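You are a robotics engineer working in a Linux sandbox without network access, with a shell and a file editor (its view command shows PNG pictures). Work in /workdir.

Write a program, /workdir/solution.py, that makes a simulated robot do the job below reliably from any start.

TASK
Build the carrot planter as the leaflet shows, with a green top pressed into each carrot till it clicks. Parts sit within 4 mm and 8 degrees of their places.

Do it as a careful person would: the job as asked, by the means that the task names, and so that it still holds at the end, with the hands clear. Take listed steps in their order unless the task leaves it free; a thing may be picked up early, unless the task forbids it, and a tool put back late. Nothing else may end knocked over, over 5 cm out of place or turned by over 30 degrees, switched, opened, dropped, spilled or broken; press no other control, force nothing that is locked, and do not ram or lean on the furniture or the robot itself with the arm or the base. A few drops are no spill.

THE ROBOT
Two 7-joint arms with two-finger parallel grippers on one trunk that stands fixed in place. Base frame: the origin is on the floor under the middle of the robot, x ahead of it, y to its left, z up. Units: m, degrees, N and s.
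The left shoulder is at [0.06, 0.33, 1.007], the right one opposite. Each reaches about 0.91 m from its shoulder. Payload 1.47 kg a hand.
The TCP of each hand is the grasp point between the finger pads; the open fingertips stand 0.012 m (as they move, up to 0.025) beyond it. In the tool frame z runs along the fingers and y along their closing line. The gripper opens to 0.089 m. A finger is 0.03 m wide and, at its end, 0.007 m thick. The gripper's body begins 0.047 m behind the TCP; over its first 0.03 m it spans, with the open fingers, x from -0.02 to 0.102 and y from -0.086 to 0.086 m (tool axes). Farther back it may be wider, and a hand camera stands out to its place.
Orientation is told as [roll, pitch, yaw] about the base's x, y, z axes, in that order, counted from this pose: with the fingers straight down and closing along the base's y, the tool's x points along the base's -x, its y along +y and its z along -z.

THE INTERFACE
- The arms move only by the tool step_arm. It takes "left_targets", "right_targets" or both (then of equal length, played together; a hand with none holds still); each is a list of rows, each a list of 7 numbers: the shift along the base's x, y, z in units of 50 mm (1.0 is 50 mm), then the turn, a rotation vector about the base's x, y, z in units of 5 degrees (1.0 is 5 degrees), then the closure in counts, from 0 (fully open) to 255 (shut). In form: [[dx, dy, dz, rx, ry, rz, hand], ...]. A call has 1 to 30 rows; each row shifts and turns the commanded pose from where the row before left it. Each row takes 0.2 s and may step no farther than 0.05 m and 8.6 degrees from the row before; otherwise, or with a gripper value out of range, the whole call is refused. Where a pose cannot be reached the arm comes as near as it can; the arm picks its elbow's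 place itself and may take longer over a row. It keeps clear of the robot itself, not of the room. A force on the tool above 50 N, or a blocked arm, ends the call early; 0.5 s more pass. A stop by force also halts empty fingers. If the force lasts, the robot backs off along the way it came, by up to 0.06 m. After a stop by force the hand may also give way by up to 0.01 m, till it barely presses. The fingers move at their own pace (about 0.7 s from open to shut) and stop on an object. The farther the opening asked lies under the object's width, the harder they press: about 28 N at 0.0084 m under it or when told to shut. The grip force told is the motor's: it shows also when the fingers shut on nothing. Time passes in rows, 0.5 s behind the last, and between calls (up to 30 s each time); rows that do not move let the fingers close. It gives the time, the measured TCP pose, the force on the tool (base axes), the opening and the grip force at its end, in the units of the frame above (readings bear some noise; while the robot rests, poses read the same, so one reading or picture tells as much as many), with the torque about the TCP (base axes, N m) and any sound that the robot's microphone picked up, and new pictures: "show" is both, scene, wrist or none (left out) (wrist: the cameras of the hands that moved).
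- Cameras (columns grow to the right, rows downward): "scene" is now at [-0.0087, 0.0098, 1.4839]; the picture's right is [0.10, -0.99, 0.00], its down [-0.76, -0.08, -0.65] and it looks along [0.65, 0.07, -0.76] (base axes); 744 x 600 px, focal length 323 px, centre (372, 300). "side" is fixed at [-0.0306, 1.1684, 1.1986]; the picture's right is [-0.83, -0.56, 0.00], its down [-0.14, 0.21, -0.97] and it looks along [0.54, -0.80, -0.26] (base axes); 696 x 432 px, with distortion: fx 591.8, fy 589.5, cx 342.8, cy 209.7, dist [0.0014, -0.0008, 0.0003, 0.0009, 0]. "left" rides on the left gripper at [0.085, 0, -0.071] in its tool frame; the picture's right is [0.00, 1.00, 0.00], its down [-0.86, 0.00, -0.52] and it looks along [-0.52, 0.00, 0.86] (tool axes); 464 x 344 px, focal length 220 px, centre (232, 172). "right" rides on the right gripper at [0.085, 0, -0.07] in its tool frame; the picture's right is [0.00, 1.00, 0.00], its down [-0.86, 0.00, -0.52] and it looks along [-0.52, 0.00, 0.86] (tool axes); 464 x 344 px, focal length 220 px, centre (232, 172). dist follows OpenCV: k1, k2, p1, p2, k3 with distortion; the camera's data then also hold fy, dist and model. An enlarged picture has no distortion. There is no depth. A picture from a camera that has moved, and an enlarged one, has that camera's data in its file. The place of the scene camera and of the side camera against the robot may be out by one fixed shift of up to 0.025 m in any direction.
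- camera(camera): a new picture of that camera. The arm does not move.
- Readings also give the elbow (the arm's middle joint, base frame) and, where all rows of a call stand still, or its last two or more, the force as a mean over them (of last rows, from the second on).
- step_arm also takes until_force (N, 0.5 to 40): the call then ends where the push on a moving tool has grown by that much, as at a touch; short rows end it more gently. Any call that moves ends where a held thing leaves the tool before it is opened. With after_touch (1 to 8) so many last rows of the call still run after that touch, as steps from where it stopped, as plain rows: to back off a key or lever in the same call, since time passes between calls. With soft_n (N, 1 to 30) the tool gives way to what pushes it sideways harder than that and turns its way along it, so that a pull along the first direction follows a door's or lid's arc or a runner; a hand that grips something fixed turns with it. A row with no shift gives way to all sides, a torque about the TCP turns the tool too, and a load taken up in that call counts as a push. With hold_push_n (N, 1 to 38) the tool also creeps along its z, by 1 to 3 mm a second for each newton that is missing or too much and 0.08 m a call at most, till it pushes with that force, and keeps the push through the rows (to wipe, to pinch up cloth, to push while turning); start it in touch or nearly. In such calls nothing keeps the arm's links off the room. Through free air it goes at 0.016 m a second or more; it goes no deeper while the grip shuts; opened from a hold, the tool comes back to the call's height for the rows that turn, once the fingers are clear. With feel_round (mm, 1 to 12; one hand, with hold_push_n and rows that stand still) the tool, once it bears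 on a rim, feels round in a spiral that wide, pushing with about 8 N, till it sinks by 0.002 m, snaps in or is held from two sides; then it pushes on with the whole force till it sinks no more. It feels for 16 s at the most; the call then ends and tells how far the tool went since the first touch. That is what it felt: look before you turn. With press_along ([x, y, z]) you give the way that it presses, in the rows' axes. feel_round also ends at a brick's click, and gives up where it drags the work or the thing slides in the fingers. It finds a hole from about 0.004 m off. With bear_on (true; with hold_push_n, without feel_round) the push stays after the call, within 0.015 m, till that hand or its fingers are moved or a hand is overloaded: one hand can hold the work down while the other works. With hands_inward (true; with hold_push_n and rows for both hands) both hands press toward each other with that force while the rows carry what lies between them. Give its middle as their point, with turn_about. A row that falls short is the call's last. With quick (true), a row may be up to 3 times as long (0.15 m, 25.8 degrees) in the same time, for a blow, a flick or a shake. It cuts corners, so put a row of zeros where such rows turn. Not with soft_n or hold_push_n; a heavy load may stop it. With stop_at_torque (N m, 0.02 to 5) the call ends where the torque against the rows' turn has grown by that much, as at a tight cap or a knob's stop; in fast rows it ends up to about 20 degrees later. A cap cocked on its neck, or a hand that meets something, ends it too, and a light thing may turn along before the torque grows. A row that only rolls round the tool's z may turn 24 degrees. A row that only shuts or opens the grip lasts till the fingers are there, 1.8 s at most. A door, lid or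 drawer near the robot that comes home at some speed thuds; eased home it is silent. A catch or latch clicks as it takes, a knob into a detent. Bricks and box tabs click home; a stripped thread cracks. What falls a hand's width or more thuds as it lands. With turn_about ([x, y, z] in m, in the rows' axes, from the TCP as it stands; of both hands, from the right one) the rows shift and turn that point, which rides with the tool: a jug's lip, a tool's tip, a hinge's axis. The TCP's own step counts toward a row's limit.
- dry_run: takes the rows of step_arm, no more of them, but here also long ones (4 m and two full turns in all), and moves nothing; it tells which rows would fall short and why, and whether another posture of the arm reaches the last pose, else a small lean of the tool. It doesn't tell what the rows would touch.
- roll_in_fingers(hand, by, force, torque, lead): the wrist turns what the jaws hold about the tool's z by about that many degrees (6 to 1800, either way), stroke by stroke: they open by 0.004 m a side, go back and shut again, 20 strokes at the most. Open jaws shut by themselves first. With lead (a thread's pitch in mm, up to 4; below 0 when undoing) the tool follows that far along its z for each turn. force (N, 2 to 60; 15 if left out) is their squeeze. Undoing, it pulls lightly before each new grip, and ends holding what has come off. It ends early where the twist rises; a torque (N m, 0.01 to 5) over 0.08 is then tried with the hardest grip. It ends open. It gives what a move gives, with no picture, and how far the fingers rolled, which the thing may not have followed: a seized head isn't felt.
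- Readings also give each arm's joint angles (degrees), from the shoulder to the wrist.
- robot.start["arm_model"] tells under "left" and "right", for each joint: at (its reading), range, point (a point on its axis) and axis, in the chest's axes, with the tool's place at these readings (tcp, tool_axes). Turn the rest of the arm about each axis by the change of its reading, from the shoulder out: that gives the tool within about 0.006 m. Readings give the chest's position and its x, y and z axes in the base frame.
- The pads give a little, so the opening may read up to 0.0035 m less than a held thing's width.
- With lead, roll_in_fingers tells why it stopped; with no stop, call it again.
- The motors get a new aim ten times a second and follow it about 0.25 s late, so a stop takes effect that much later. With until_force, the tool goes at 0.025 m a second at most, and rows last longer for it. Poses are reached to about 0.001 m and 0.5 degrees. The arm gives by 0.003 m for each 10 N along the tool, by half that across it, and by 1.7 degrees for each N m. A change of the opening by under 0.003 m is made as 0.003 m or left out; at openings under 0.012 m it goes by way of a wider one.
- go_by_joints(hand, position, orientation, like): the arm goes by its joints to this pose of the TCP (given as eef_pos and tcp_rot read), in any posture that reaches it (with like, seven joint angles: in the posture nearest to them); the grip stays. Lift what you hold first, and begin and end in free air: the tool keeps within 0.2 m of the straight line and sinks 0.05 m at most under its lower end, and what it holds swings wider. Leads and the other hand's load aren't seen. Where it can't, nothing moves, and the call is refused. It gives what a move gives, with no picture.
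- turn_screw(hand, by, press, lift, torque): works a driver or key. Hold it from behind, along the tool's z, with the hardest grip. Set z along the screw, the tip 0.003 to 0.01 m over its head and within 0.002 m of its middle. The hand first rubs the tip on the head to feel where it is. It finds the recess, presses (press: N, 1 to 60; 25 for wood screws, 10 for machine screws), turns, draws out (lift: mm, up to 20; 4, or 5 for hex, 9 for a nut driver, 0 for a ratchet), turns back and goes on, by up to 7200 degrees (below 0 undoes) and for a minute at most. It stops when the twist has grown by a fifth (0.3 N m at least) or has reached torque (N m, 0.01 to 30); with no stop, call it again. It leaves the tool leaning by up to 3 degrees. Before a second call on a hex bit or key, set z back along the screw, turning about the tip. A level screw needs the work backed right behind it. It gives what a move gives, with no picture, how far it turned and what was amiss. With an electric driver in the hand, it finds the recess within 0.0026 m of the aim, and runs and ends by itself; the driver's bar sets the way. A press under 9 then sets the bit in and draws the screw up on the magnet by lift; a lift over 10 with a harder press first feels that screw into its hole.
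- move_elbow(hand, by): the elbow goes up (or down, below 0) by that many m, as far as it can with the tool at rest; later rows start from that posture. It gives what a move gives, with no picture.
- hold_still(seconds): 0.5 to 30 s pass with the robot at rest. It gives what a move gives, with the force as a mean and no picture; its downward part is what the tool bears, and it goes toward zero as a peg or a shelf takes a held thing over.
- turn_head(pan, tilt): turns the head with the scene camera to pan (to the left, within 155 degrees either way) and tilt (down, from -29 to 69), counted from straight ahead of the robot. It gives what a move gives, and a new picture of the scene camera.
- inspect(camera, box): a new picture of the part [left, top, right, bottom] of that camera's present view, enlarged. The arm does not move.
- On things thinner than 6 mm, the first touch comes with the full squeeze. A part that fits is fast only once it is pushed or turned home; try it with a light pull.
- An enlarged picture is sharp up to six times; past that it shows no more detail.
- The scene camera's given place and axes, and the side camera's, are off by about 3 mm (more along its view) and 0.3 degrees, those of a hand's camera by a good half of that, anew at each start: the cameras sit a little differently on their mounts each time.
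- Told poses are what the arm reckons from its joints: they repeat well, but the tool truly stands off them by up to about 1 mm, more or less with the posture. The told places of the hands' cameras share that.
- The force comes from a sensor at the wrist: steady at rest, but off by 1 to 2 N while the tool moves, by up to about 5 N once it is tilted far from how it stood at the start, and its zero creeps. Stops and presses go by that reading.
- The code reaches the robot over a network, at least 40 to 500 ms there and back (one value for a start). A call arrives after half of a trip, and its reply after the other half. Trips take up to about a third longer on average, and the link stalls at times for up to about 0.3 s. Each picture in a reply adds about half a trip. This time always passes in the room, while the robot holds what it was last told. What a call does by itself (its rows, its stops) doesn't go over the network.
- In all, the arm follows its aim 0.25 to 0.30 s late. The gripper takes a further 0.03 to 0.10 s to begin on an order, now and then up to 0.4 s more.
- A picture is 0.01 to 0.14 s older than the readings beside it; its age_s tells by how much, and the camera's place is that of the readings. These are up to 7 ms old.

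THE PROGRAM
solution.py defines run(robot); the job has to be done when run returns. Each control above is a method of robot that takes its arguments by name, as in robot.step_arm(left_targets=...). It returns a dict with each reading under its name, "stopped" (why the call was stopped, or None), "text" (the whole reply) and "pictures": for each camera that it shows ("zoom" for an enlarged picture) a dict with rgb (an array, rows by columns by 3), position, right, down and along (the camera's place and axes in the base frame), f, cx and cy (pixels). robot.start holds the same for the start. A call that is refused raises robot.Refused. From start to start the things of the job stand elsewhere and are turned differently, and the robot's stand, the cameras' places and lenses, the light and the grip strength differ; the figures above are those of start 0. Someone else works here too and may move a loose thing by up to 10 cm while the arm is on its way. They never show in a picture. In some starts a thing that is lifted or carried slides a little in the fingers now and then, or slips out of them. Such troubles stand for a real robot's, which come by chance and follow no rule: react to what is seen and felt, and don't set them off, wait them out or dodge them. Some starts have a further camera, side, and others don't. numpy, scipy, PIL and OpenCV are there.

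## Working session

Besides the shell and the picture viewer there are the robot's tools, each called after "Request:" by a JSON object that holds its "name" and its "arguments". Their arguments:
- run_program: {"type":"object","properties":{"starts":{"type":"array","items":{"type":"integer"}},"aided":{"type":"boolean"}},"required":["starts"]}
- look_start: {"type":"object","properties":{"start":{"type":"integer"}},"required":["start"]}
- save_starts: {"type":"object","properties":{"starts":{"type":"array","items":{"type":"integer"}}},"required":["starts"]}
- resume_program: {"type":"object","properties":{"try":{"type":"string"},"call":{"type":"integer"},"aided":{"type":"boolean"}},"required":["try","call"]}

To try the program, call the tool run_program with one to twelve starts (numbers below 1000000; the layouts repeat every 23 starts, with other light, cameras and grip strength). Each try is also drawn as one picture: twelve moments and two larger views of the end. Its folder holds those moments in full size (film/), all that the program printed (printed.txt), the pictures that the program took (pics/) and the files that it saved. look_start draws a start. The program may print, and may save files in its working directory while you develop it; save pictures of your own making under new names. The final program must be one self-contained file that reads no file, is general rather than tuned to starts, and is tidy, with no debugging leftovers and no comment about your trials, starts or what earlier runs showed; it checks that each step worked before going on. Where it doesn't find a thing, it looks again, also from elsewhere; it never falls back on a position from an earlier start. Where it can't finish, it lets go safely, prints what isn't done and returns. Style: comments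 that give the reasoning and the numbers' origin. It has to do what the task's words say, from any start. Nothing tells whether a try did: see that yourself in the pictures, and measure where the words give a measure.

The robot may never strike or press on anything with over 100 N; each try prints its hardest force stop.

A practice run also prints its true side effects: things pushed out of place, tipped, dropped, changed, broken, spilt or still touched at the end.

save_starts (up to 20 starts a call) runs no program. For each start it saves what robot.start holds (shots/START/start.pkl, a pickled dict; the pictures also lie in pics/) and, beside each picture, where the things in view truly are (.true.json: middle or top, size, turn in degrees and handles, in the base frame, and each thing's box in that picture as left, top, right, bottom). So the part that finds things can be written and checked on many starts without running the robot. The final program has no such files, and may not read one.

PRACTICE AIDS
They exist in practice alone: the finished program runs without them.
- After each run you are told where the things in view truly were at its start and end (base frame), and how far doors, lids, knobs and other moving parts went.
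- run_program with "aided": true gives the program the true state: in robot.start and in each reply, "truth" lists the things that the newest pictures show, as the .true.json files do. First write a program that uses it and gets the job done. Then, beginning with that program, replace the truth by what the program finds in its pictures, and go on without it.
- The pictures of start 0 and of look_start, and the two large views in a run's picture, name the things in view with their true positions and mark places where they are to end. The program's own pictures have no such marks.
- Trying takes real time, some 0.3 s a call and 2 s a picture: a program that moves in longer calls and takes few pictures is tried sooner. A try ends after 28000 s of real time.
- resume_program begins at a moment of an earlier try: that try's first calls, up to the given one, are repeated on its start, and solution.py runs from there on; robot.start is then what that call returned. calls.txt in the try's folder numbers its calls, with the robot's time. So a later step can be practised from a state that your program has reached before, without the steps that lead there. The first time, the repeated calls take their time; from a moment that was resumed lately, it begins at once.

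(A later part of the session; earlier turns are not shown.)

```bash
cd /workdir && cat src/50_rig.py src/55_find.py
```

```text
# ----------------------------------------------------------------------------------------------------------
# Moving and looking
# ----------------------------------------------------------------------------------------------------------

class Setback(Exception):
    """Something went wrong that a fresh look and another try may mend."""


class Part:
    """One part: its pose T (None while unknown), and its place in the planter once it is built in."""

    def __init__(self, kind, T):
        self.kind, self.T, self.place = kind, T, None
        self.tries, self.clicked = 0, False

    @property
    def solids(self):
        return placed(self.T, self.kind.solids)

    @property
    def middle(self):
        return apply(self.T, self.kind.middle)


class Rig:
    """The robot among the parts. All poses that go in and out are in the kit's frame."""

    def __init__(self, robot, parts):
        self.robot, self.readings, self.parts = robot, robot.start, parts
        self.calibration, self.room = Calibration(), ROOM
        # What the hands were last told, in the base frame: rows count from there and not from where they are.
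        self.aims, self.closure = {hand: self.told(hand) for hand in HANDS}, dict.fromkeys(HANDS, 0)
        # For a hand that holds a part: the part, and its pose in the tool's frame.
        self.held = {}
        self.snapped, self.lenses = False, dict(robot.start["pictures"])

    def call(self, control, **arguments):
        try:
            reply = getattr(self.robot, control)(**arguments)
        except self.robot.Refused as refusal:
            raise Setback(f"{control} was refused: {refusal}") from None
        if "left_eef_pos" in reply:
            self.readings = reply
            self.snapped |= any(sound in reply["text"].partition("heard:")[2] for sound in ("snap", "click"))
            for hand, (part, seat) in self.held.items():
                part.T = self.tool(hand) @ seat
                if self.opening(hand) < 2 or "left the tool" in (reply["stopped"] or ""):
                    self.held, self.aims, part.T = {}, {side: self.told(side) for side in HANDS}, None
                    raise Setback(f"the {part.kind.name} has left the fingers")
        return reply

    def told(self, hand):
        R = Rotation.from_euler("xyz", self.readings[hand + "_tcp_rot"], degrees=True).as_matrix() @ FINGERS_DOWN
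        return pose(1000 * np.array(self.readings[hand + "_eef_pos"]), R)

    def tool(self, hand):
        return self.calibration.base @ self.told(hand)

    def aim(self, hand):
        return self.calibration.base @ self.aims[hand]

    def joints(self, hand):
        return np.array(self.readings[hand + "_joint angles"], float)

    def opening(self, hand):
        return 1000 * self.readings[hand + "_opening"]

    def force(self, hand):
        return self.calibration.base[:3, :3] @ self.readings[hand + "_ft_force"]

    def frames(self, hand, joints):
        return self.calibration.base @ link_frames(hand, joints)

    def body(self, hand, joints=None):
        """The solids of an arm with its hand, as it stands or at the given joint angles."""
        frames = self.frames(hand, self.joints(hand) if joints is None else joints)
        return np.concatenate([arm_solids(hand, frames), placed(self.calibration.base, COLUMN[hand]),
                               placed(self.tool(hand) if joints is None else frames[4],
                                      hand_solids(self.opening(hand)))])

    def others(self, *left_out):
        return [part.solids for part in self.parts if part.T is not None and part not in left_out]

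    def scenery(self, *left_out):
        """All solids but the arms and the given parts."""
        return np.concatenate([KIT.solids, self.room, placed(self.calibration.base, TRUNK), *self.others(*left_out)])

    def clearance(self, hand, joints, obstacles, carried=None):
        """How far the arm, and the solids that it carries, stay from the obstacles and from the arm itself."""
        frames = self.frames(hand, joints)
        links = arm_solids(hand, frames)
        column = np.broadcast_to(placed(self.calibration.base, COLUMN[hand]), links[:, :1].shape)
        inner = placed(inv(frames[4]), np.concatenate([column, links[:, :7]], 1))
        least = np.minimum(gaps(links, obstacles, 50) - 10, gaps(inner, hand_solids(60), 40))
        if carried is not None:
            least = np.minimum(least, gaps(placed(frames[4], carried), obstacles, 30))
        return least

    def posture(self, hand, way, obstacles, near):
        """The cheapest joint angles for a row of tool poses that are to be passed in straight lines, and the cost."""
        chain, cost = [], 0.0
        for T in way:
            family = postures(hand, inv(self.calibration.base) @ T)
            if not len(family):
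                return None, np.inf
            if chain:
                jumps = np.linalg.norm(chain[-1][:, None] - family, axis=2)
                cost = cost + np.where(jumps.min(1) > 60, np.inf, (jumps.min(1) / 30) ** 2)
                chain.append(family[jumps.argmin(1)])
            else:
                chain.append(evenly(family, 50))
        chain = np.array(chain)
        spare = np.minimum(chain - JOINT_LOW, JOINT_HIGH - chain).min(0)
        clear = self.clearance(hand, chain.reshape(-1, 7), obstacles).reshape(len(way), -1).min(0)
        # A high elbow stays off the table, and one on its own side out of the scene camera's view.
        _, outward, up = ((link_frames(hand, chain[0])[1][:, :3, 3] - SHOULDER[hand]) * np.sign(SHOULDER[hand])).T
        cost = (cost + 3 * np.sum(ramp(spare, 22, 0) ** 2, 1) + np.where(clear < 5, np.inf, 4 * ramp(clear, 35, 5))
                + 2 * ramp(up, 150, -100) + 2 * ramp(outward, -50, -220) + np.linalg.norm(chain[0] - near, axis=1) / 120)
        # To bend the wrist backward, the arm has to pass close by a singular posture.
        cost += 2 * ramp(chain[0, :, 5], 25, 5)
        return chain[:, cost.argmin()], cost.min()

    def route(self, hand, goal):
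        """Joint angles to pass on the way to the goal: the shortest free path through ever more random stops."""
        part, seat = self.held.get(hand, (None, None))
        obstacles = np.concatenate([self.scenery(part), self.body(OTHER[hand])])
        carried = np.concatenate([hand_solids(self.opening(hand))] + ([placed(seat, part.kind.solids)] if part else []))
        ends = np.array([self.joints(hand), goal])
        at_ends, tools = self.clearance(hand, ends, obstacles, carried), self.frames(hand, ends)[4]
        if at_ends[1] < 1:
            return None

        def free(joints):
            # The ends may be tight; away from them the margin grows.
            margin = np.min(at_ends - 2 + 0.5 * np.abs(joints[:, None] - ends).max(2), 1).clip(max=22)
            x, y, z = self.frames(hand, joints)[4][:, :3, 3].T
            # A part is carried low and over the table, so that it comes to no harm if it should slip.
            low = (x > min(-230, tools[:, 0, 3].min() - 8)) & (np.abs(y) < 600) & (z < tools[:, 2, 3].max() + 110)
            return (self.clearance(hand, joints, obstacles, carried) >= margin) & (low | (part is None))

        def stop(scatter):
            share = np.clip(RANDOM.uniform(-0.2, 1.2), 0, 1)
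            joints = ends[0] + share * (ends[1] - ends[0]) + RANDOM.normal(0, scatter, 7)
            T = self.frames(hand, joints)[4]
            T[:3, 3] = (tools[0] + share * (tools[1] - tools[0]))[:3, 3] + RANDOM.normal(0, 2 * scatter, 3)
            family = postures(hand, inv(self.calibration.base) @ raised(T, RANDOM.uniform(0, 100 + 2 * scatter)))
            return family[np.argsort(np.linalg.norm(family - joints, axis=1))[:1]]

        stops, passable = ends, {}
        for scatter in (3, 10, 20, 35, 50, 70):
            lengths = np.linalg.norm(stops[:, None] - stops, axis=2)
            lengths += 25 + lengths ** 2 / 500
            while len(passable) < 8 * len(stops):
                for (i, j), verdict in passable.items():
                    lengths[i, j] = lengths[j, i] = lengths[i, j] * verdict
                previous, path = dijkstra(lengths, indices=1, return_predecessors=True)[1], [0]
                while previous[path[-1]] >= 0:
                    path.append(previous[path[-1]])
                if len(path) == 1:
                    break
                for i, j in itertools.pairwise(path):
                    if (i, j) not in passable:
                        line = np.linspace(stops[i], stops[j], int(np.abs(stops[i] - stops[j]).max() / 2) + 3)
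                        passable[i, j] = free(line[2::6]).all() and free(line).all()
                    if not passable[i, j]:
                        break
                else:
                    return stops[path[1:]]
            more = np.vstack([ends] + [stop(scatter) for _ in range(40)])
            stops = np.vstack([stops, more[2:][free(more)[2:]]])
        return None

    def swing(self, hand, goal):
        """Goes straight in the joints, in parts where go_by_joints would bulge too far or refuses the whole."""
        start = self.joints(hand)
        tools = link_frames(hand, np.linspace(start, goal, 9))[4]
        points, reply = tools[:, :3, 3], None
        if (np.linalg.norm(points - np.linspace(points[0], points[-1], 9), axis=1).max() < 150
                and points[:, 2].min() > points[::8, 2].min() - 35):
            euler = Rotation.from_matrix(tools[-1, :3, :3] @ FINGERS_DOWN).as_euler("xyz", degrees=True)
            try:
                reply = self.call("go_by_joints", hand=hand, position=(points[-1] / 1000).tolist(),
                                  orientation=euler.tolist(), like=goal.tolist())
            except Setback:
                if np.abs(goal - start).max() < 8:
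                    raise
        if reply is None:
            self.swing(hand, start + RANDOM.uniform(0.4, 0.6) * (goal - start))
            self.swing(hand, goal)
        elif reply["stopped"]:
            self.aims[hand] = self.told(hand)
            raise Setback(f"the {hand} arm was stopped: {reply['stopped']}")
        else:
            self.aims[hand] = tools[-1]

    def follow(self, hand, goal):
        """Goes to the joint angles through free air, if there is a way."""
        path = self.route(hand, goal) if np.abs(goal - self.joints(hand)).max() > 0.3 else []
        for joints in [] if path is None else path:
            self.swing(hand, joints)
        return path is not None

    def travel(self, hand, goal):
        """The same, with the other arm making way if it has to."""
        if not (self.follow(hand, goal) or self.rest(OTHER[hand]) and self.follow(hand, goal)):
            raise Setback(f"the {hand} arm finds no free way")

    def rest(self, hand):
        """Folds an arm up over its shoulder, out of the other's way and of the scene camera's view."""
        if np.abs(self.joints(hand)[:6] - REST).max() < 8:
            return True
        rolls = sorted((-90, 0, 90), key=lambda roll: abs(roll - self.joints(hand)[6]))
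        return any(self.follow(hand, np.append(REST, roll)) for roll in rolls)

    def make_room(self, hand, chain):
        """Takes the other arm away if it stands near any of the postures that this one is about to take."""
        if self.clearance(hand, chain, self.body(OTHER[hand]), hand_solids(FULL_OPENING)).min() < 29:
            self.rest(OTHER[hand])

    def glide(self, hand, T, pace=20.0, **options):
        """Moves the tool straight to T, by `pace` in each row of 0.2 s. Tells whether it got there unstopped."""
        start, end = self.aims[hand], inv(self.calibration.base) @ T
        shift = end[:3, 3] - start[:3, 3]
        turn = Rotation.from_matrix(end[:3, :3] @ start[:3, :3].T).as_rotvec(degrees=True)
        count = min(30, int(max(np.linalg.norm(shift) / pace, np.linalg.norm(turn) / min(pace, 6))) + 1)
        # The robot rounds each row to 0.1 mm, which must not add up.
        steps = np.diff(np.round(np.linspace(0, shift, count + 1), 1), axis=0)
        rows = [[*(step / 50).tolist(), *(turn / count / 5).tolist(), self.closure[hand]] for step in steps]
        stopped = self.call("step_arm", **{hand + "_targets": rows}, **options)["stopped"]
        if stopped:
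            share = np.clip((self.told(hand) - start)[:3, 3] @ shift / (shift @ shift + 1e-6), 0, 1)
            end = pose(start[:3, 3] + share * shift, self.told(hand)[:3, :3] if turn @ turn > 1 else end[:3, :3])
        self.aims[hand] = end
        return not stopped

    def lower(self, hand, by, pace, **options):
        return self.glide(hand, raised(self.aim(hand), -by), pace, **options)

    def trim(self, hand, T, points):
        """Brings some points of the tool's frame right over or under the spots that the pose T gives them.

        The arm only moves in steps of 1 mm and half a degree, but a mix of both moves the points finer.
        """
        now, goal, aim = self.told(hand), inv(self.calibration.base) @ T, self.aims[hand]
        turns = Rotation.from_rotvec(list(itertools.product((0, -0.5, 0.5, -1, 1), repeat=3)), degrees=True)
        misses = apply(goal, points) - now[:3, 3] - points @ now[:3, :3].T @ turns.inv().as_matrix()
        shifts = np.round(misses.mean(1))
        slants = np.degrees((turns * Rotation.from_matrix(now[:3, :3] @ goal[:3, :3].T)).magnitude())
        costs = np.linalg.norm((misses - shifts[:, None]) * (1, 1, 0.3), axis=2).max(1) + 0.15 * slants
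        best = costs.argmin()
        if shifts[0, :2].any() or costs[0] > costs[best] + 0.15:
            self.glide(hand, self.calibration.base @ pose(aim[:3, 3] + shifts[best], turns[best].as_matrix() @ aim[:3, :3]))

    def jaws(self, hand, opening):
        self.closure[hand] = int(round(255 * np.clip(1 - opening / FULL_OPENING, 0, 1)))
        self.call("step_arm", **{hand + "_targets": [[0] * 6 + [self.closure[hand]]]})

    def view(self, camera, picture):
        return View(picture, self.calibration.camera_pose(camera, picture),
                    np.concatenate([self.room, *map(self.body, HANDS)]), self.calibration.balance(camera))

    def outlook(self, camera):
        """A view from where the camera is now, good for its geometry only: the picture in it is an old one."""
        view = self.view(camera, self.lenses[camera])
        if camera in HANDS:
            view.T = self.tool(camera) @ CAMERA_ON_HAND @ self.calibration.mounts[camera]
        return view

    def photograph(self, camera, points=None, learn=False):
        """A new view, registered on the kit; enlarged about the points, if any are given."""
        if points is None:
            picture = self.call("camera", camera=camera)["pictures"][camera]
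        else:
            outlook = self.outlook(camera)
            pixels, scale = outlook.project(points)
            # Some of the surroundings come along, for their edges tell where the camera is.
            margin = 35 * np.median(scale)
            low, high = (np.clip(corner, 0, outlook.size) for corner in (pixels.min(0) - margin, pixels.max(0) + margin))
            half = outlook.size / 2 * max(1 / 6, *((high - low) / outlook.size))
            centre = np.clip((low + high) / 2, half, outlook.size - half)
            corners = np.round([*(centre - half), *(centre + half)]).astype(int).tolist()
            picture = self.call("inspect", camera=camera, box=corners)["pictures"]["zoom"]
        view = self.view(camera, picture)
        self.calibration.register(camera, view, self.scenery(), learn)
        return view

    def aim_camera(self, hand, points, distance, dislike, left_out=()):
        """Brings a hand's camera to where it sees the points, from a direction with little `dislike`."""
        turns = grid(np.arange(0, 360, 12), np.arange(5, 76, 10)).reshape(-1, 2)
        R = rot(EZ, turns[:, 0]) @ rot(EY, turns[:, 1])
        target, outward, scenery = points.mean(0), R[:, :, 2], self.scenery(*left_out)
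        obstacles = np.concatenate([scenery, self.body(OTHER[hand])])
        blocked = np.mean([first_hit(point, outward, obstacles) < distance for point in points], 0)
        # The points are to show above the picture's middle, since the fingers cover its lower part.
        R = R[:, None] @ rot(EZ, np.arange(0, 360, 30)) @ rot(EX, 180 - 12)
        tools = (pose(target + distance * outward[:, None], R) @ inv(CAMERA_ON_HAND)).reshape(-1, 4, 4)
        costs = np.repeat(dislike(outward) + 12 * blocked, R.shape[1]) + RANDOM.random(len(tools))
        costs += 20 * ramp(stretch(hand, inv(self.calibration.base) @ tools), 560, 660) + 20 * (tools[:, 2, 2] > 0.2)
        # Arms that have to cross seldom find a way.
        apart = (tools - self.tool(OTHER[hand]))[:, 1] @ (0, 0, -150, 1) * np.sign(SHOULDER[hand][1])
        costs += 6 * ramp(apart, 100, -50)
        obstacles, order = np.concatenate([self.scenery(), self.body(OTHER[hand])]), np.argsort(costs)[:500]
        order = order[gaps(placed(tools[order], hand_solids(FULL_OPENING)), obstacles, 40) > 35]
        options = []
        for i in order[:30]:
            chain, cost = self.posture(hand, [tools[i]], obstacles, self.joints(hand))
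            if cost < np.inf:
                options.append((cost + costs[i], chain[0]))
        for _ in range(3):
            if not options:
                break
            joints = min(options, key=lambda option: option[0])[1]
            if self.follow(hand, joints):
                return True
            options = [option for option in options if np.linalg.norm(option[1] - joints) > 50]
        return False


# ----------------------------------------------------------------------------------------------------------
# Finding the kit and the parts
# ----------------------------------------------------------------------------------------------------------

# Spots on the table for each hand to look at, and from where: every corner is seen from two sides.
VANTAGES = {"left": [((-60, 110, 30), (-0.4, 0.1, 1)), ((90, 320, 20), (-0.1, -0.3, 1)),
                     ((40, 400, 20), (-0.1, 0.6, 1)), ((-130, 340, 20), (-0.3, 0.3, 1))],
            "right": [((-20, -70, 30), (-0.2, -0.2, 1)), ((50, -270, 30), (-0.1, 0.55, 1)),
                      ((50, -320, 30), (-0.1, -0.45, 1)), ((-120, -320, 20), (-0.3, 0, 1))]}


def find_kit(rig):
    """Fixes the kit's frame from the scene camera, turning the head until it shows the mat; then the leaflet."""
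    for pan, tilt in ((0, 50), (-20, 50), (20, 50), (0, 35), (-10, 60), (10, 42)):
        rig.calibration = Calibration()
        picture = rig.lenses["scene"] = rig.call("turn_head", pan=pan, tilt=tilt)["pictures"]["scene"]
        rig.calibration.base = inv(find_mat(rig.view("scene", picture))[0]) @ rig.calibration.base
        if rig.calibration.register("scene", rig.view("scene", picture), rig.scenery(), True, spread(7, 0.6)) > 0.65:
            break
    else:
        return False
    for hand in HANDS:
        rig.photograph(hand, learn=True)
    # Until it is found, the leaflet is taken to stand anywhere along the mat's far edge.
    rig.room = np.concatenate([ROOM] + [placed(pose((90, y, TABLE_Z)), LEAFLET) for y in (-150, 150)])
    for hand in HANDS:
        rig.rest(hand)
    leaflet = find_leaflet(rig.photograph("scene", rectangle(170, 0, 80, 370, 100)))
    rig.room = np.concatenate([ROOM, placed(leaflet, LEAFLET)])
    return True


def survey(rig, scatter):
    """Views of the whole table from many sides, which also teach the calibration. `scatter` varies them."""
    views = []
    for hand in HANDS:
        rig.rest(OTHER[hand])
        rig.jaws(hand, FULL_OPENING)
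        for spot, side in VANTAGES[hand]:
            spot, side = (spot, side) + scatter * RANDOM.normal(size=(2, 3)) * [(40, 70, 0), (0.25, 0.3, 0)]
            if rig.aim_camera(hand, spot[None], 270, lambda outward: angle(outward, side) / 5):
                views.append(rig.photograph(hand, learn=True))
    rig.rest(HANDS[-1])
    return views + [rig.photograph("scene", rectangle(-50, y, 200, 130, 30), True) for y in (380, 0, -380)]


def look_at(rig, cameras, points):
    """Enlarged views of the points from those of the cameras that have some of them in sight."""
    return [rig.photograph(camera, points) for camera in cameras
            if rig.outlook(camera).shows(points, KIT.solids).mean() > 0.15]


def filled_place(part):
    """The place in which a part sits within the task's 4 mm and 8 degrees, or None.

    A carrot's turn about its length doesn't matter. Nor does a top's until it is pressed its last 2 mm home.
    """
    for place in [] if part.T is None else PLACES[part.kind]:
        tilt = min(difference(part.T, place @ turn)[1] for turn in part.kind.same)
        if part.kind is CARROT or part.kind is TOP and not part.clicked:
            tilt = angle(part.T[:3, 2], EZ)
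        if tilt < 8 and np.linalg.norm(part.middle - apply(place, part.kind.middle)) < 4 + 2 * (part.kind is TOP):
            return place
    return None


def take_stock(rig, scatter):
    """Finds all parts that aren't known to be built in. Those with a last known pose are looked for there first."""
    views = survey(rig, scatter)
    for part in sorted((part for part in rig.parts if part.place is None), key=lambda part: part.T is None):
        part.T = search(part.kind, views, rig.others(part), part.T)
        part.place = filled_place(part)


def recognise(rig, part, cameras, prior, expected):
    """Checks with a close look that a part is about where it is expected, and refines its pose."""
    views = look_at(rig, cameras, apply(expected, part.kind.points))
    T, _, share = fit(part.kind, expected, views, rig.scenery(part), prior)
    total, most = Evidence(part.kind, views, rig.others(part)).weigh(T)
    note(f"seen {total:.0f}/{most:.0f}", part, T, share)
    if share < 0.5 or total < 0:
        return False
    part.T = T
    return True
```

```bash
cd /workdir && cat src/60_plan.py
```

```text
# ----------------------------------------------------------------------------------------------------------
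# Choosing a grasp that suits both where a part lies and where it is to go
# ----------------------------------------------------------------------------------------------------------

# The hand comes in along its fingers from this far, lifts a part by this much, and halts this far over a mouth.
APPROACH, LIFT, HOVER = 55.0, 50.0, 28.0


class Pinch:
    """All the ways of closing the jaws across one spot of a part, as tool poses in the part's frame.

    The hand may swing round the closing line, and the spot may lie on the pads at several depths behind the
    fingertips and offsets from their middle. `cost` tells how unwelcome the pinch is, `play` how much wider
    the jaws stand on each side as they come. A `rough` pinch only serves to bring the part into the open.
    """

    def __init__(self, spot, closing, width, depths, offsets=(0,), cost=0.0, play=5.0, rough=False, flat=False):
        self.spot, self.width, self.play, self.rough = np.array(spot, float), width, play, rough
        self.flat = flat
        swing, depth, offset = np.array(list(itertools.product(range(36), depths, offsets)), float).T
        R = rot(closing, 10 * swing) @ axes(closing, EY if closing[0] else EX)[:, [1, 2, 0]]
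        on_pad = np.column_stack([offset, 0 * offset, fingertip(width) - depth])
        self.grasps = pose(self.spot - np.einsum("nij,nj->ni", R, on_pad), R).reshape(36, -1, 4, 4)
        self.costs = (cost + 8 / depth + (offset / 8) ** 2).reshape(36, -1)


class Handling:
    """How a kind of part is handled.

    `turns` leave it as good as before, `entry` is how deep it goes into its place, `slide` how much of that
    it may slide on its own where the fingers can't follow, and `release` how far each finger then opens.
    """

    def __init__(self, pinches, turns, entry, slide, release):
        self.pinches, self.turns = pinches, np.array(turns)
        self.entry, self.slides, self.release = entry, np.linspace(0, slide, int(slide / 3) + 2), release


def across_top(degrees):
    """A pinch on the rim of a lying top, at a slant to its width."""
    closing, along = (rot(EX, degrees) @ axis for axis in (EY, EZ))
    rim = TOP.corners[np.abs((TOP.corners - 35 * EZ) @ along) < 15] @ closing
    return Pinch(35 * along[2] * along + closing * (rim.max() + rim.min()) / 2, closing, np.ptp(rim), (2, 3.5, 5),
                 (-11, -6, 0, 6, 11), cost=4 + 1.5 * (30 < degrees < 150), play=2.5, rough=True)


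HANDLING = {
    SIDE_PANEL: Handling([Pinch((0, y, 40), EX, 6, (13,), cost=abs(y) / 20, play=7, flat=True) for y in (0, 40)]
                         + [Pinch((0, y, 27), EZ, 54, (2, 6), (-8, 0, 8), cost=8 + y / 20) for y in (0, 40)],
                         SIDE_PANEL.same, POST_Z - BASE_Z, 52, 4),
    END_PANEL: Handling([Pinch((0, 0, 49), EX, 6, (5,), play=6, flat=True),
                         Pinch((0, 0, 44), EY, 38.8, (2, 6), (-8, 0, 8), cost=6, play=4),
                         Pinch((0, 0, 27), EZ, 54, (2, 6), (-8, 0, 8), cost=6, play=4, rough=True),
                         Pinch((0, 10, 27), EX, 6, (8,), cost=2, flat=True, rough=True)],
                        END_PANEL.same, POST_Z - BASE_Z, 40, 4),
    SOIL: Handling([Pinch((0, y, 4), EX, 58, (3, 8), cost=y / 15, flat=True) for y in (0, 42)], SOIL.same, 12, 6, 4),
    CARROT: Handling([Pinch((0, 0, 86), EY, 29, (5, 10), (-8, 0, 8), play=4),
                      Pinch((0, 0, 55), EY, 27.5, (5, 8), cost=3, play=3, rough=True)],
                     pose(R=rot(EZ, np.arange(0, 360, 15))), 70, 12, 2.5),
    TOP: Handling([Pinch((0, 0, 45), EY, 32, (2, 3.5, 5, 9), (-11, -6, 0, 6, 11), play=3),
                   Pinch((0, 0, 38), EX, 8, (12,), flat=True), *map(across_top, range(30, 180, 30)),
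                   Pinch((0, 0, 11.5), EY, 14, (2, 3.5, 5), (-11, 11), cost=6, play=3, rough=True)], TOP.same, 10, 2, 2),
    SIGN: Handling([Pinch(spot, side * closing, width, depths, cost=cost, flat=width < 20) for side in (-1, 1)
                    for spot, closing, width, depths, cost in (((0, 0, 112), EX, 7, (13,), 0),
                                                               ((0, 0, 62), EY, 10, (3, 10), 1),
                                                               ((0, 0, 62), EX, 10, (3, 10), 1),
                                                               ((0, 0, 106), EY, 72, (2, 10), 2))],
                   SIGN.same, SOCKET_Z - BASE_Z, 4, 4)}


def tightness(tools, width, play, obstacles):
    """The cost of putting the hand at each of the poses with its jaws a little open; infinite if it won't fit.

    The first two obstacles are the table and the mat, which the fingertips may all but touch.
    """
    costs = np.full(tools.shape[:-2], np.inf)
    fits = tools[..., 2, 2] < 0.2
    total = angle(tools[fits][:, :3, 2], -EZ) / 20
    for solids, others, least, ample in ((finger_solids(width + 2 * play), obstacles[2:], 0.5, 4),
                                         (palm_solids(width + 2 * play), obstacles, 2, 14),
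                                         (finger_solids(width + 2 * play), obstacles[:2], -0.7, -0.6),
                                         (finger_solids(width), obstacles[:2], -0.7, -0.6)):
        if not fits.any():
            return costs
        gap = gaps(placed(tools[fits], solids), others, ample)
        fits[fits], total = gap > least, (total + 4 * ramp(gap, ample, least) ** 2)[gap > least]
    costs[fits] = total
    return costs


@dataclasses.dataclass
class Move:
    """A way to bring a part to a goal, or `aside` to a free spot.

    The tool goes to `part.T @ turn @ grasp` and later to `slide` above `goal @ grasp`. `chains` are the
    arm's postures at these two ends, as way_cost gives them.
    """
    part: Part
    hand: str
    pinch: Pinch
    turn: np.ndarray
    grasp: np.ndarray
    goal: np.ndarray
    slide: float
    aside: bool
    chains: list
    cost: float


def backed(T, distance):
    return T @ pose(-distance * EZ)


def levelled(part):
    """The pose to grasp a part by. A lying carrot or top may be rolled about its length; the jaws needn't be."""
    x, y, z = part.T[2, :3]
    if abs(z) < 0.7 and (part.kind is CARROT or part.kind is TOP and abs(y) < 0.17):
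        return part.kind.at(part.middle, axes(part.T[:3, 2], np.copysign(1, x) * EZ))
    return part.T


def way_cost(rig, hand, tool, rise, opening, obstacles, near):
    """Postures for the tool's pose, drawn back and raised; and their cost, if the hand is free between them."""
    passed = np.array([T for share in (0.15, 0.35, 0.65, 1)
                       for T in (backed(tool, share * APPROACH), raised(tool, share * rise))])
    if gaps(placed(passed, hand_solids(opening)), obstacles, 1).min() < 0.3:
        return None, np.inf
    return rig.posture(hand, [backed(tool, APPROACH), tool, raised(tool, rise)], obstacles, near)


def plan(rig, part, goals, aside=False, ignored=()):
    """The cheapest Move that brings the part to one of the goal poses, or None.

    All grasps are first priced by the room around the hand. The arm's postures take longer to work out, so
    they are priced only for the cheapest grasp of the moment, until one stays the cheapest. The more often
    a part has been tried, the more chance has a say, so that a grasp that failed isn't repeated for ever.
    """
    handling, obstacles = HANDLING[part.kind], rig.scenery(part, *ignored)
    ends = [levelled(part) @ handling.turns, (np.array(goals)[:, None] @ handling.turns).reshape(-1, 4, 4)]
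    slides = (0, 2, 5, 9) if aside else handling.slides
    rises = LIFT, (LIFT if aside else handling.entry + HOVER)
    rows, room, slid, tools = [], [[], []], [], []
    for pinch in handling.pinches:
        if pinch.rough and not aside:
            continue
        costs = pinch.costs + np.where(gaps(placed(pinch.grasps, palm_solids(pinch.width)), part.kind.solids) < 3, np.inf, 0)
        picks = ends[0][:, None, None] @ pinch.grasps
        chance = min(part.tries, 3) * (RANDOM.uniform(1, 3) + RANDOM.uniform(0, 2, (36, 1)))
        costs = costs + chance + tightness(picks, pinch.width, pinch.play, obstacles)
        swings, variants = np.nonzero(costs.min(0) < np.inf)
        puts = ends[1][:, None] @ pinch.grasps[swings, variants]
        put_costs, heights = np.full(puts.shape[:2], np.inf), np.zeros(puts.shape[:2])
        for slide in slides:
            worth = put_costs > 0.3 * slide
            again = np.full(worth.shape, np.inf)
            again[worth] = tightness(raised(puts[worth], slide), pinch.width, handling.release, obstacles) + 0.3 * slide
            heights[again < put_costs], put_costs = slide, np.minimum(again, put_costs)
        rows += [(pinch, pinch.grasps[s, v], len(tools) + s) for s, v in zip(swings, variants)]
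        tools += list(pinch.grasps[:, 0])
        room[0].append(costs[:, swings, variants])
        room[1].append(put_costs)
        slid.append(heights)
    if not rows:
        return None
    room, slid, group = [np.hstack(costs) for costs in room], np.hstack(slid), [row[2] for row in rows]
    # Grasps that differ only by the spot on the pads share their postures.
    lengths = [np.array([stretch(hand, inv(rig.calibration.base) @ end[:, None] @ np.array(tools)) for hand in HANDS])
               for end in ends]
    guessed = [np.where(length > 642, np.inf, 2.5 + 4 * ramp(length, 570, 640)) for length in lengths]
    priced, chains = [np.full(length.shape, np.nan) for length in lengths], {}
    for step in range(250):
        costs = [room[e] + np.where(np.isnan(priced[e]), guessed[e] + 0.04 * step, priced[e])[:, :, group] for e in (0, 1)]
        totals = costs[0].min(1) + costs[1].min(1)
        h, row = np.unravel_index(totals.argmin(), totals.shape)
        if totals[h, row] == np.inf:
            break
        (pinch, grasp, g), hand, chosen = rows[row], HANDS[h], [cost[h, :, row].argmin() for cost in costs]
        for e, i in enumerate(chosen):
            if np.isnan(priced[e][h, i, g]):
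                slide, near = (slid[i, row], chains[0, h, chosen[0], g][2]) if e else (0, rig.joints(hand))
                chains[e, h, i, g], priced[e][h, i, g] = way_cost(
                    rig, hand, raised(ends[e][i] @ grasp, slide), rises[e] - slide,
                    pinch.width + 2 * (handling.release if e else pinch.play), obstacles, near)
                break
        else:
            return Move(part, hand, pinch, handling.turns[chosen[0]], grasp, ends[1][chosen[1]], slid[chosen[1], row],
                        aside, [chains[e, h, i, g] for e, i in enumerate(chosen)], totals[h, row])
    return None


def open_spots(rig, part):
    """A few free spots to lay a part on, in easy reach and with its upper end toward the nearer shoulder."""
    spots = np.pad(grid(np.arange(-225, 40, 15.0), np.arange(-540, 541, 20.0)).reshape(-1, 2), ((0, 0), (0, 1)))
    shoulders = apply(rig.calibration.base, [SHOULDER[hand] for hand in HANDS])
    toward = (shoulders[np.linalg.norm(spots[:, None] - shoulders, axis=2).argmin(1)] - spots)[:, :2]
    lying = part.kind.rests[np.argmin([np.ptp((part.kind.corners @ R.T)[:, 2]) for R in part.kind.rests])]
    chosen = []
    for swerve in (0, -50, 50, -90, 90):
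        R = rot(EZ, np.degrees(np.arctan2(toward[:, 1], toward[:, 0])) + swerve) @ lying
        poses = pose(spots - R @ part.kind.middle, R)
        points = part.kind.corners @ R.swapaxes(1, 2) + poses[:, None, :3, 3]
        levels = ground(points + 20 * unit(points - spots[:, None]))
        poses[:, 2, 3] += levels[:, 0] - points[..., 2].min(1)
        room = gaps(placed(poses, part.kind.solids), rig.scenery(part)[2:], 45)
        costs = (np.abs(np.linalg.norm(toward, axis=1) - 500) / 50 + np.linalg.norm(spots - part.middle, axis=1) / 150
                 + 6 * ramp(room, 45, 10) + RANDOM.uniform(0, 0.3, len(spots)))
        costs[(np.ptp(levels, axis=1) > 0) | (room < 10) | (points[..., 0].min(1) < -250)] = np.inf
        chosen += [poses[costs.argmin()]] * bool(costs.min() < np.inf)
    return chosen


def cheapest(moves):
    return min(filter(None, moves), key=lambda move: move.cost, default=None)


def choose(rig, kind, place):
    """The next Move toward filling a place: straight there, else into the open, else a neighbour out of the way."""
    loose = [part for part in rig.parts if part.place is None and part.T is not None]
    wanted = [part for part in loose if part.kind is kind]

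    def set_aside(part, *ignored):
        spots = open_spots(rig, part)
        return spots and plan(rig, part, spots, True, ignored)

    def near(other, distance):
        return [part for part in wanted if other.kind is not kind and gaps(other.solids, part.solids, 200) < distance]

    # A top may go in askew: the jaws that press it home turn it into line.
    goals = place @ pose(R=rot(EZ, np.arange(-45, 46, 15) if kind is TOP else [0]))
    return (cheapest(plan(rig, part, goals) for part in wanted)
            or cheapest(set_aside(part) for part in wanted)
            or cheapest(set_aside(other) for other in loose if any(set_aside(part, other) for part in near(other, 150)))
            or cheapest(set_aside(other) for other in loose if near(other, 40)))


def adapt(rig, move):
    """Works out the end of a Move anew for the way in which the part really sits in the hand."""
    handling, obstacles = HANDLING[move.part.kind], rig.scenery(move.part)
    goals, slides = move.goal @ handling.turns, handling.slides
    tools = pose(slides[:, None] * EZ) @ goals[:, None] @ inv(rig.held[move.hand][1])
    costs = tightness(tools, move.pinch.width, handling.release, obstacles) + 0.3 * slides
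    for i in sorted(range(len(goals)), key=lambda i: difference(goals[i], move.goal)[1]):
        j = costs[i].argmin()
        if costs[i, j] < np.inf:
            chain, cost = way_cost(rig, move.hand, tools[i, j], handling.entry + HOVER - slides[j],
                                   move.pinch.width + 2 * handling.release, obstacles, rig.joints(move.hand))
            if cost < np.inf:
                move.goal, move.slide, move.chains[1] = goals[i], slides[j], chain
                move.grasp = inv(rig.held[move.hand][1])
                return
    raise Setback(f"the {move.part.kind.name} sits too awry in the fingers")
```

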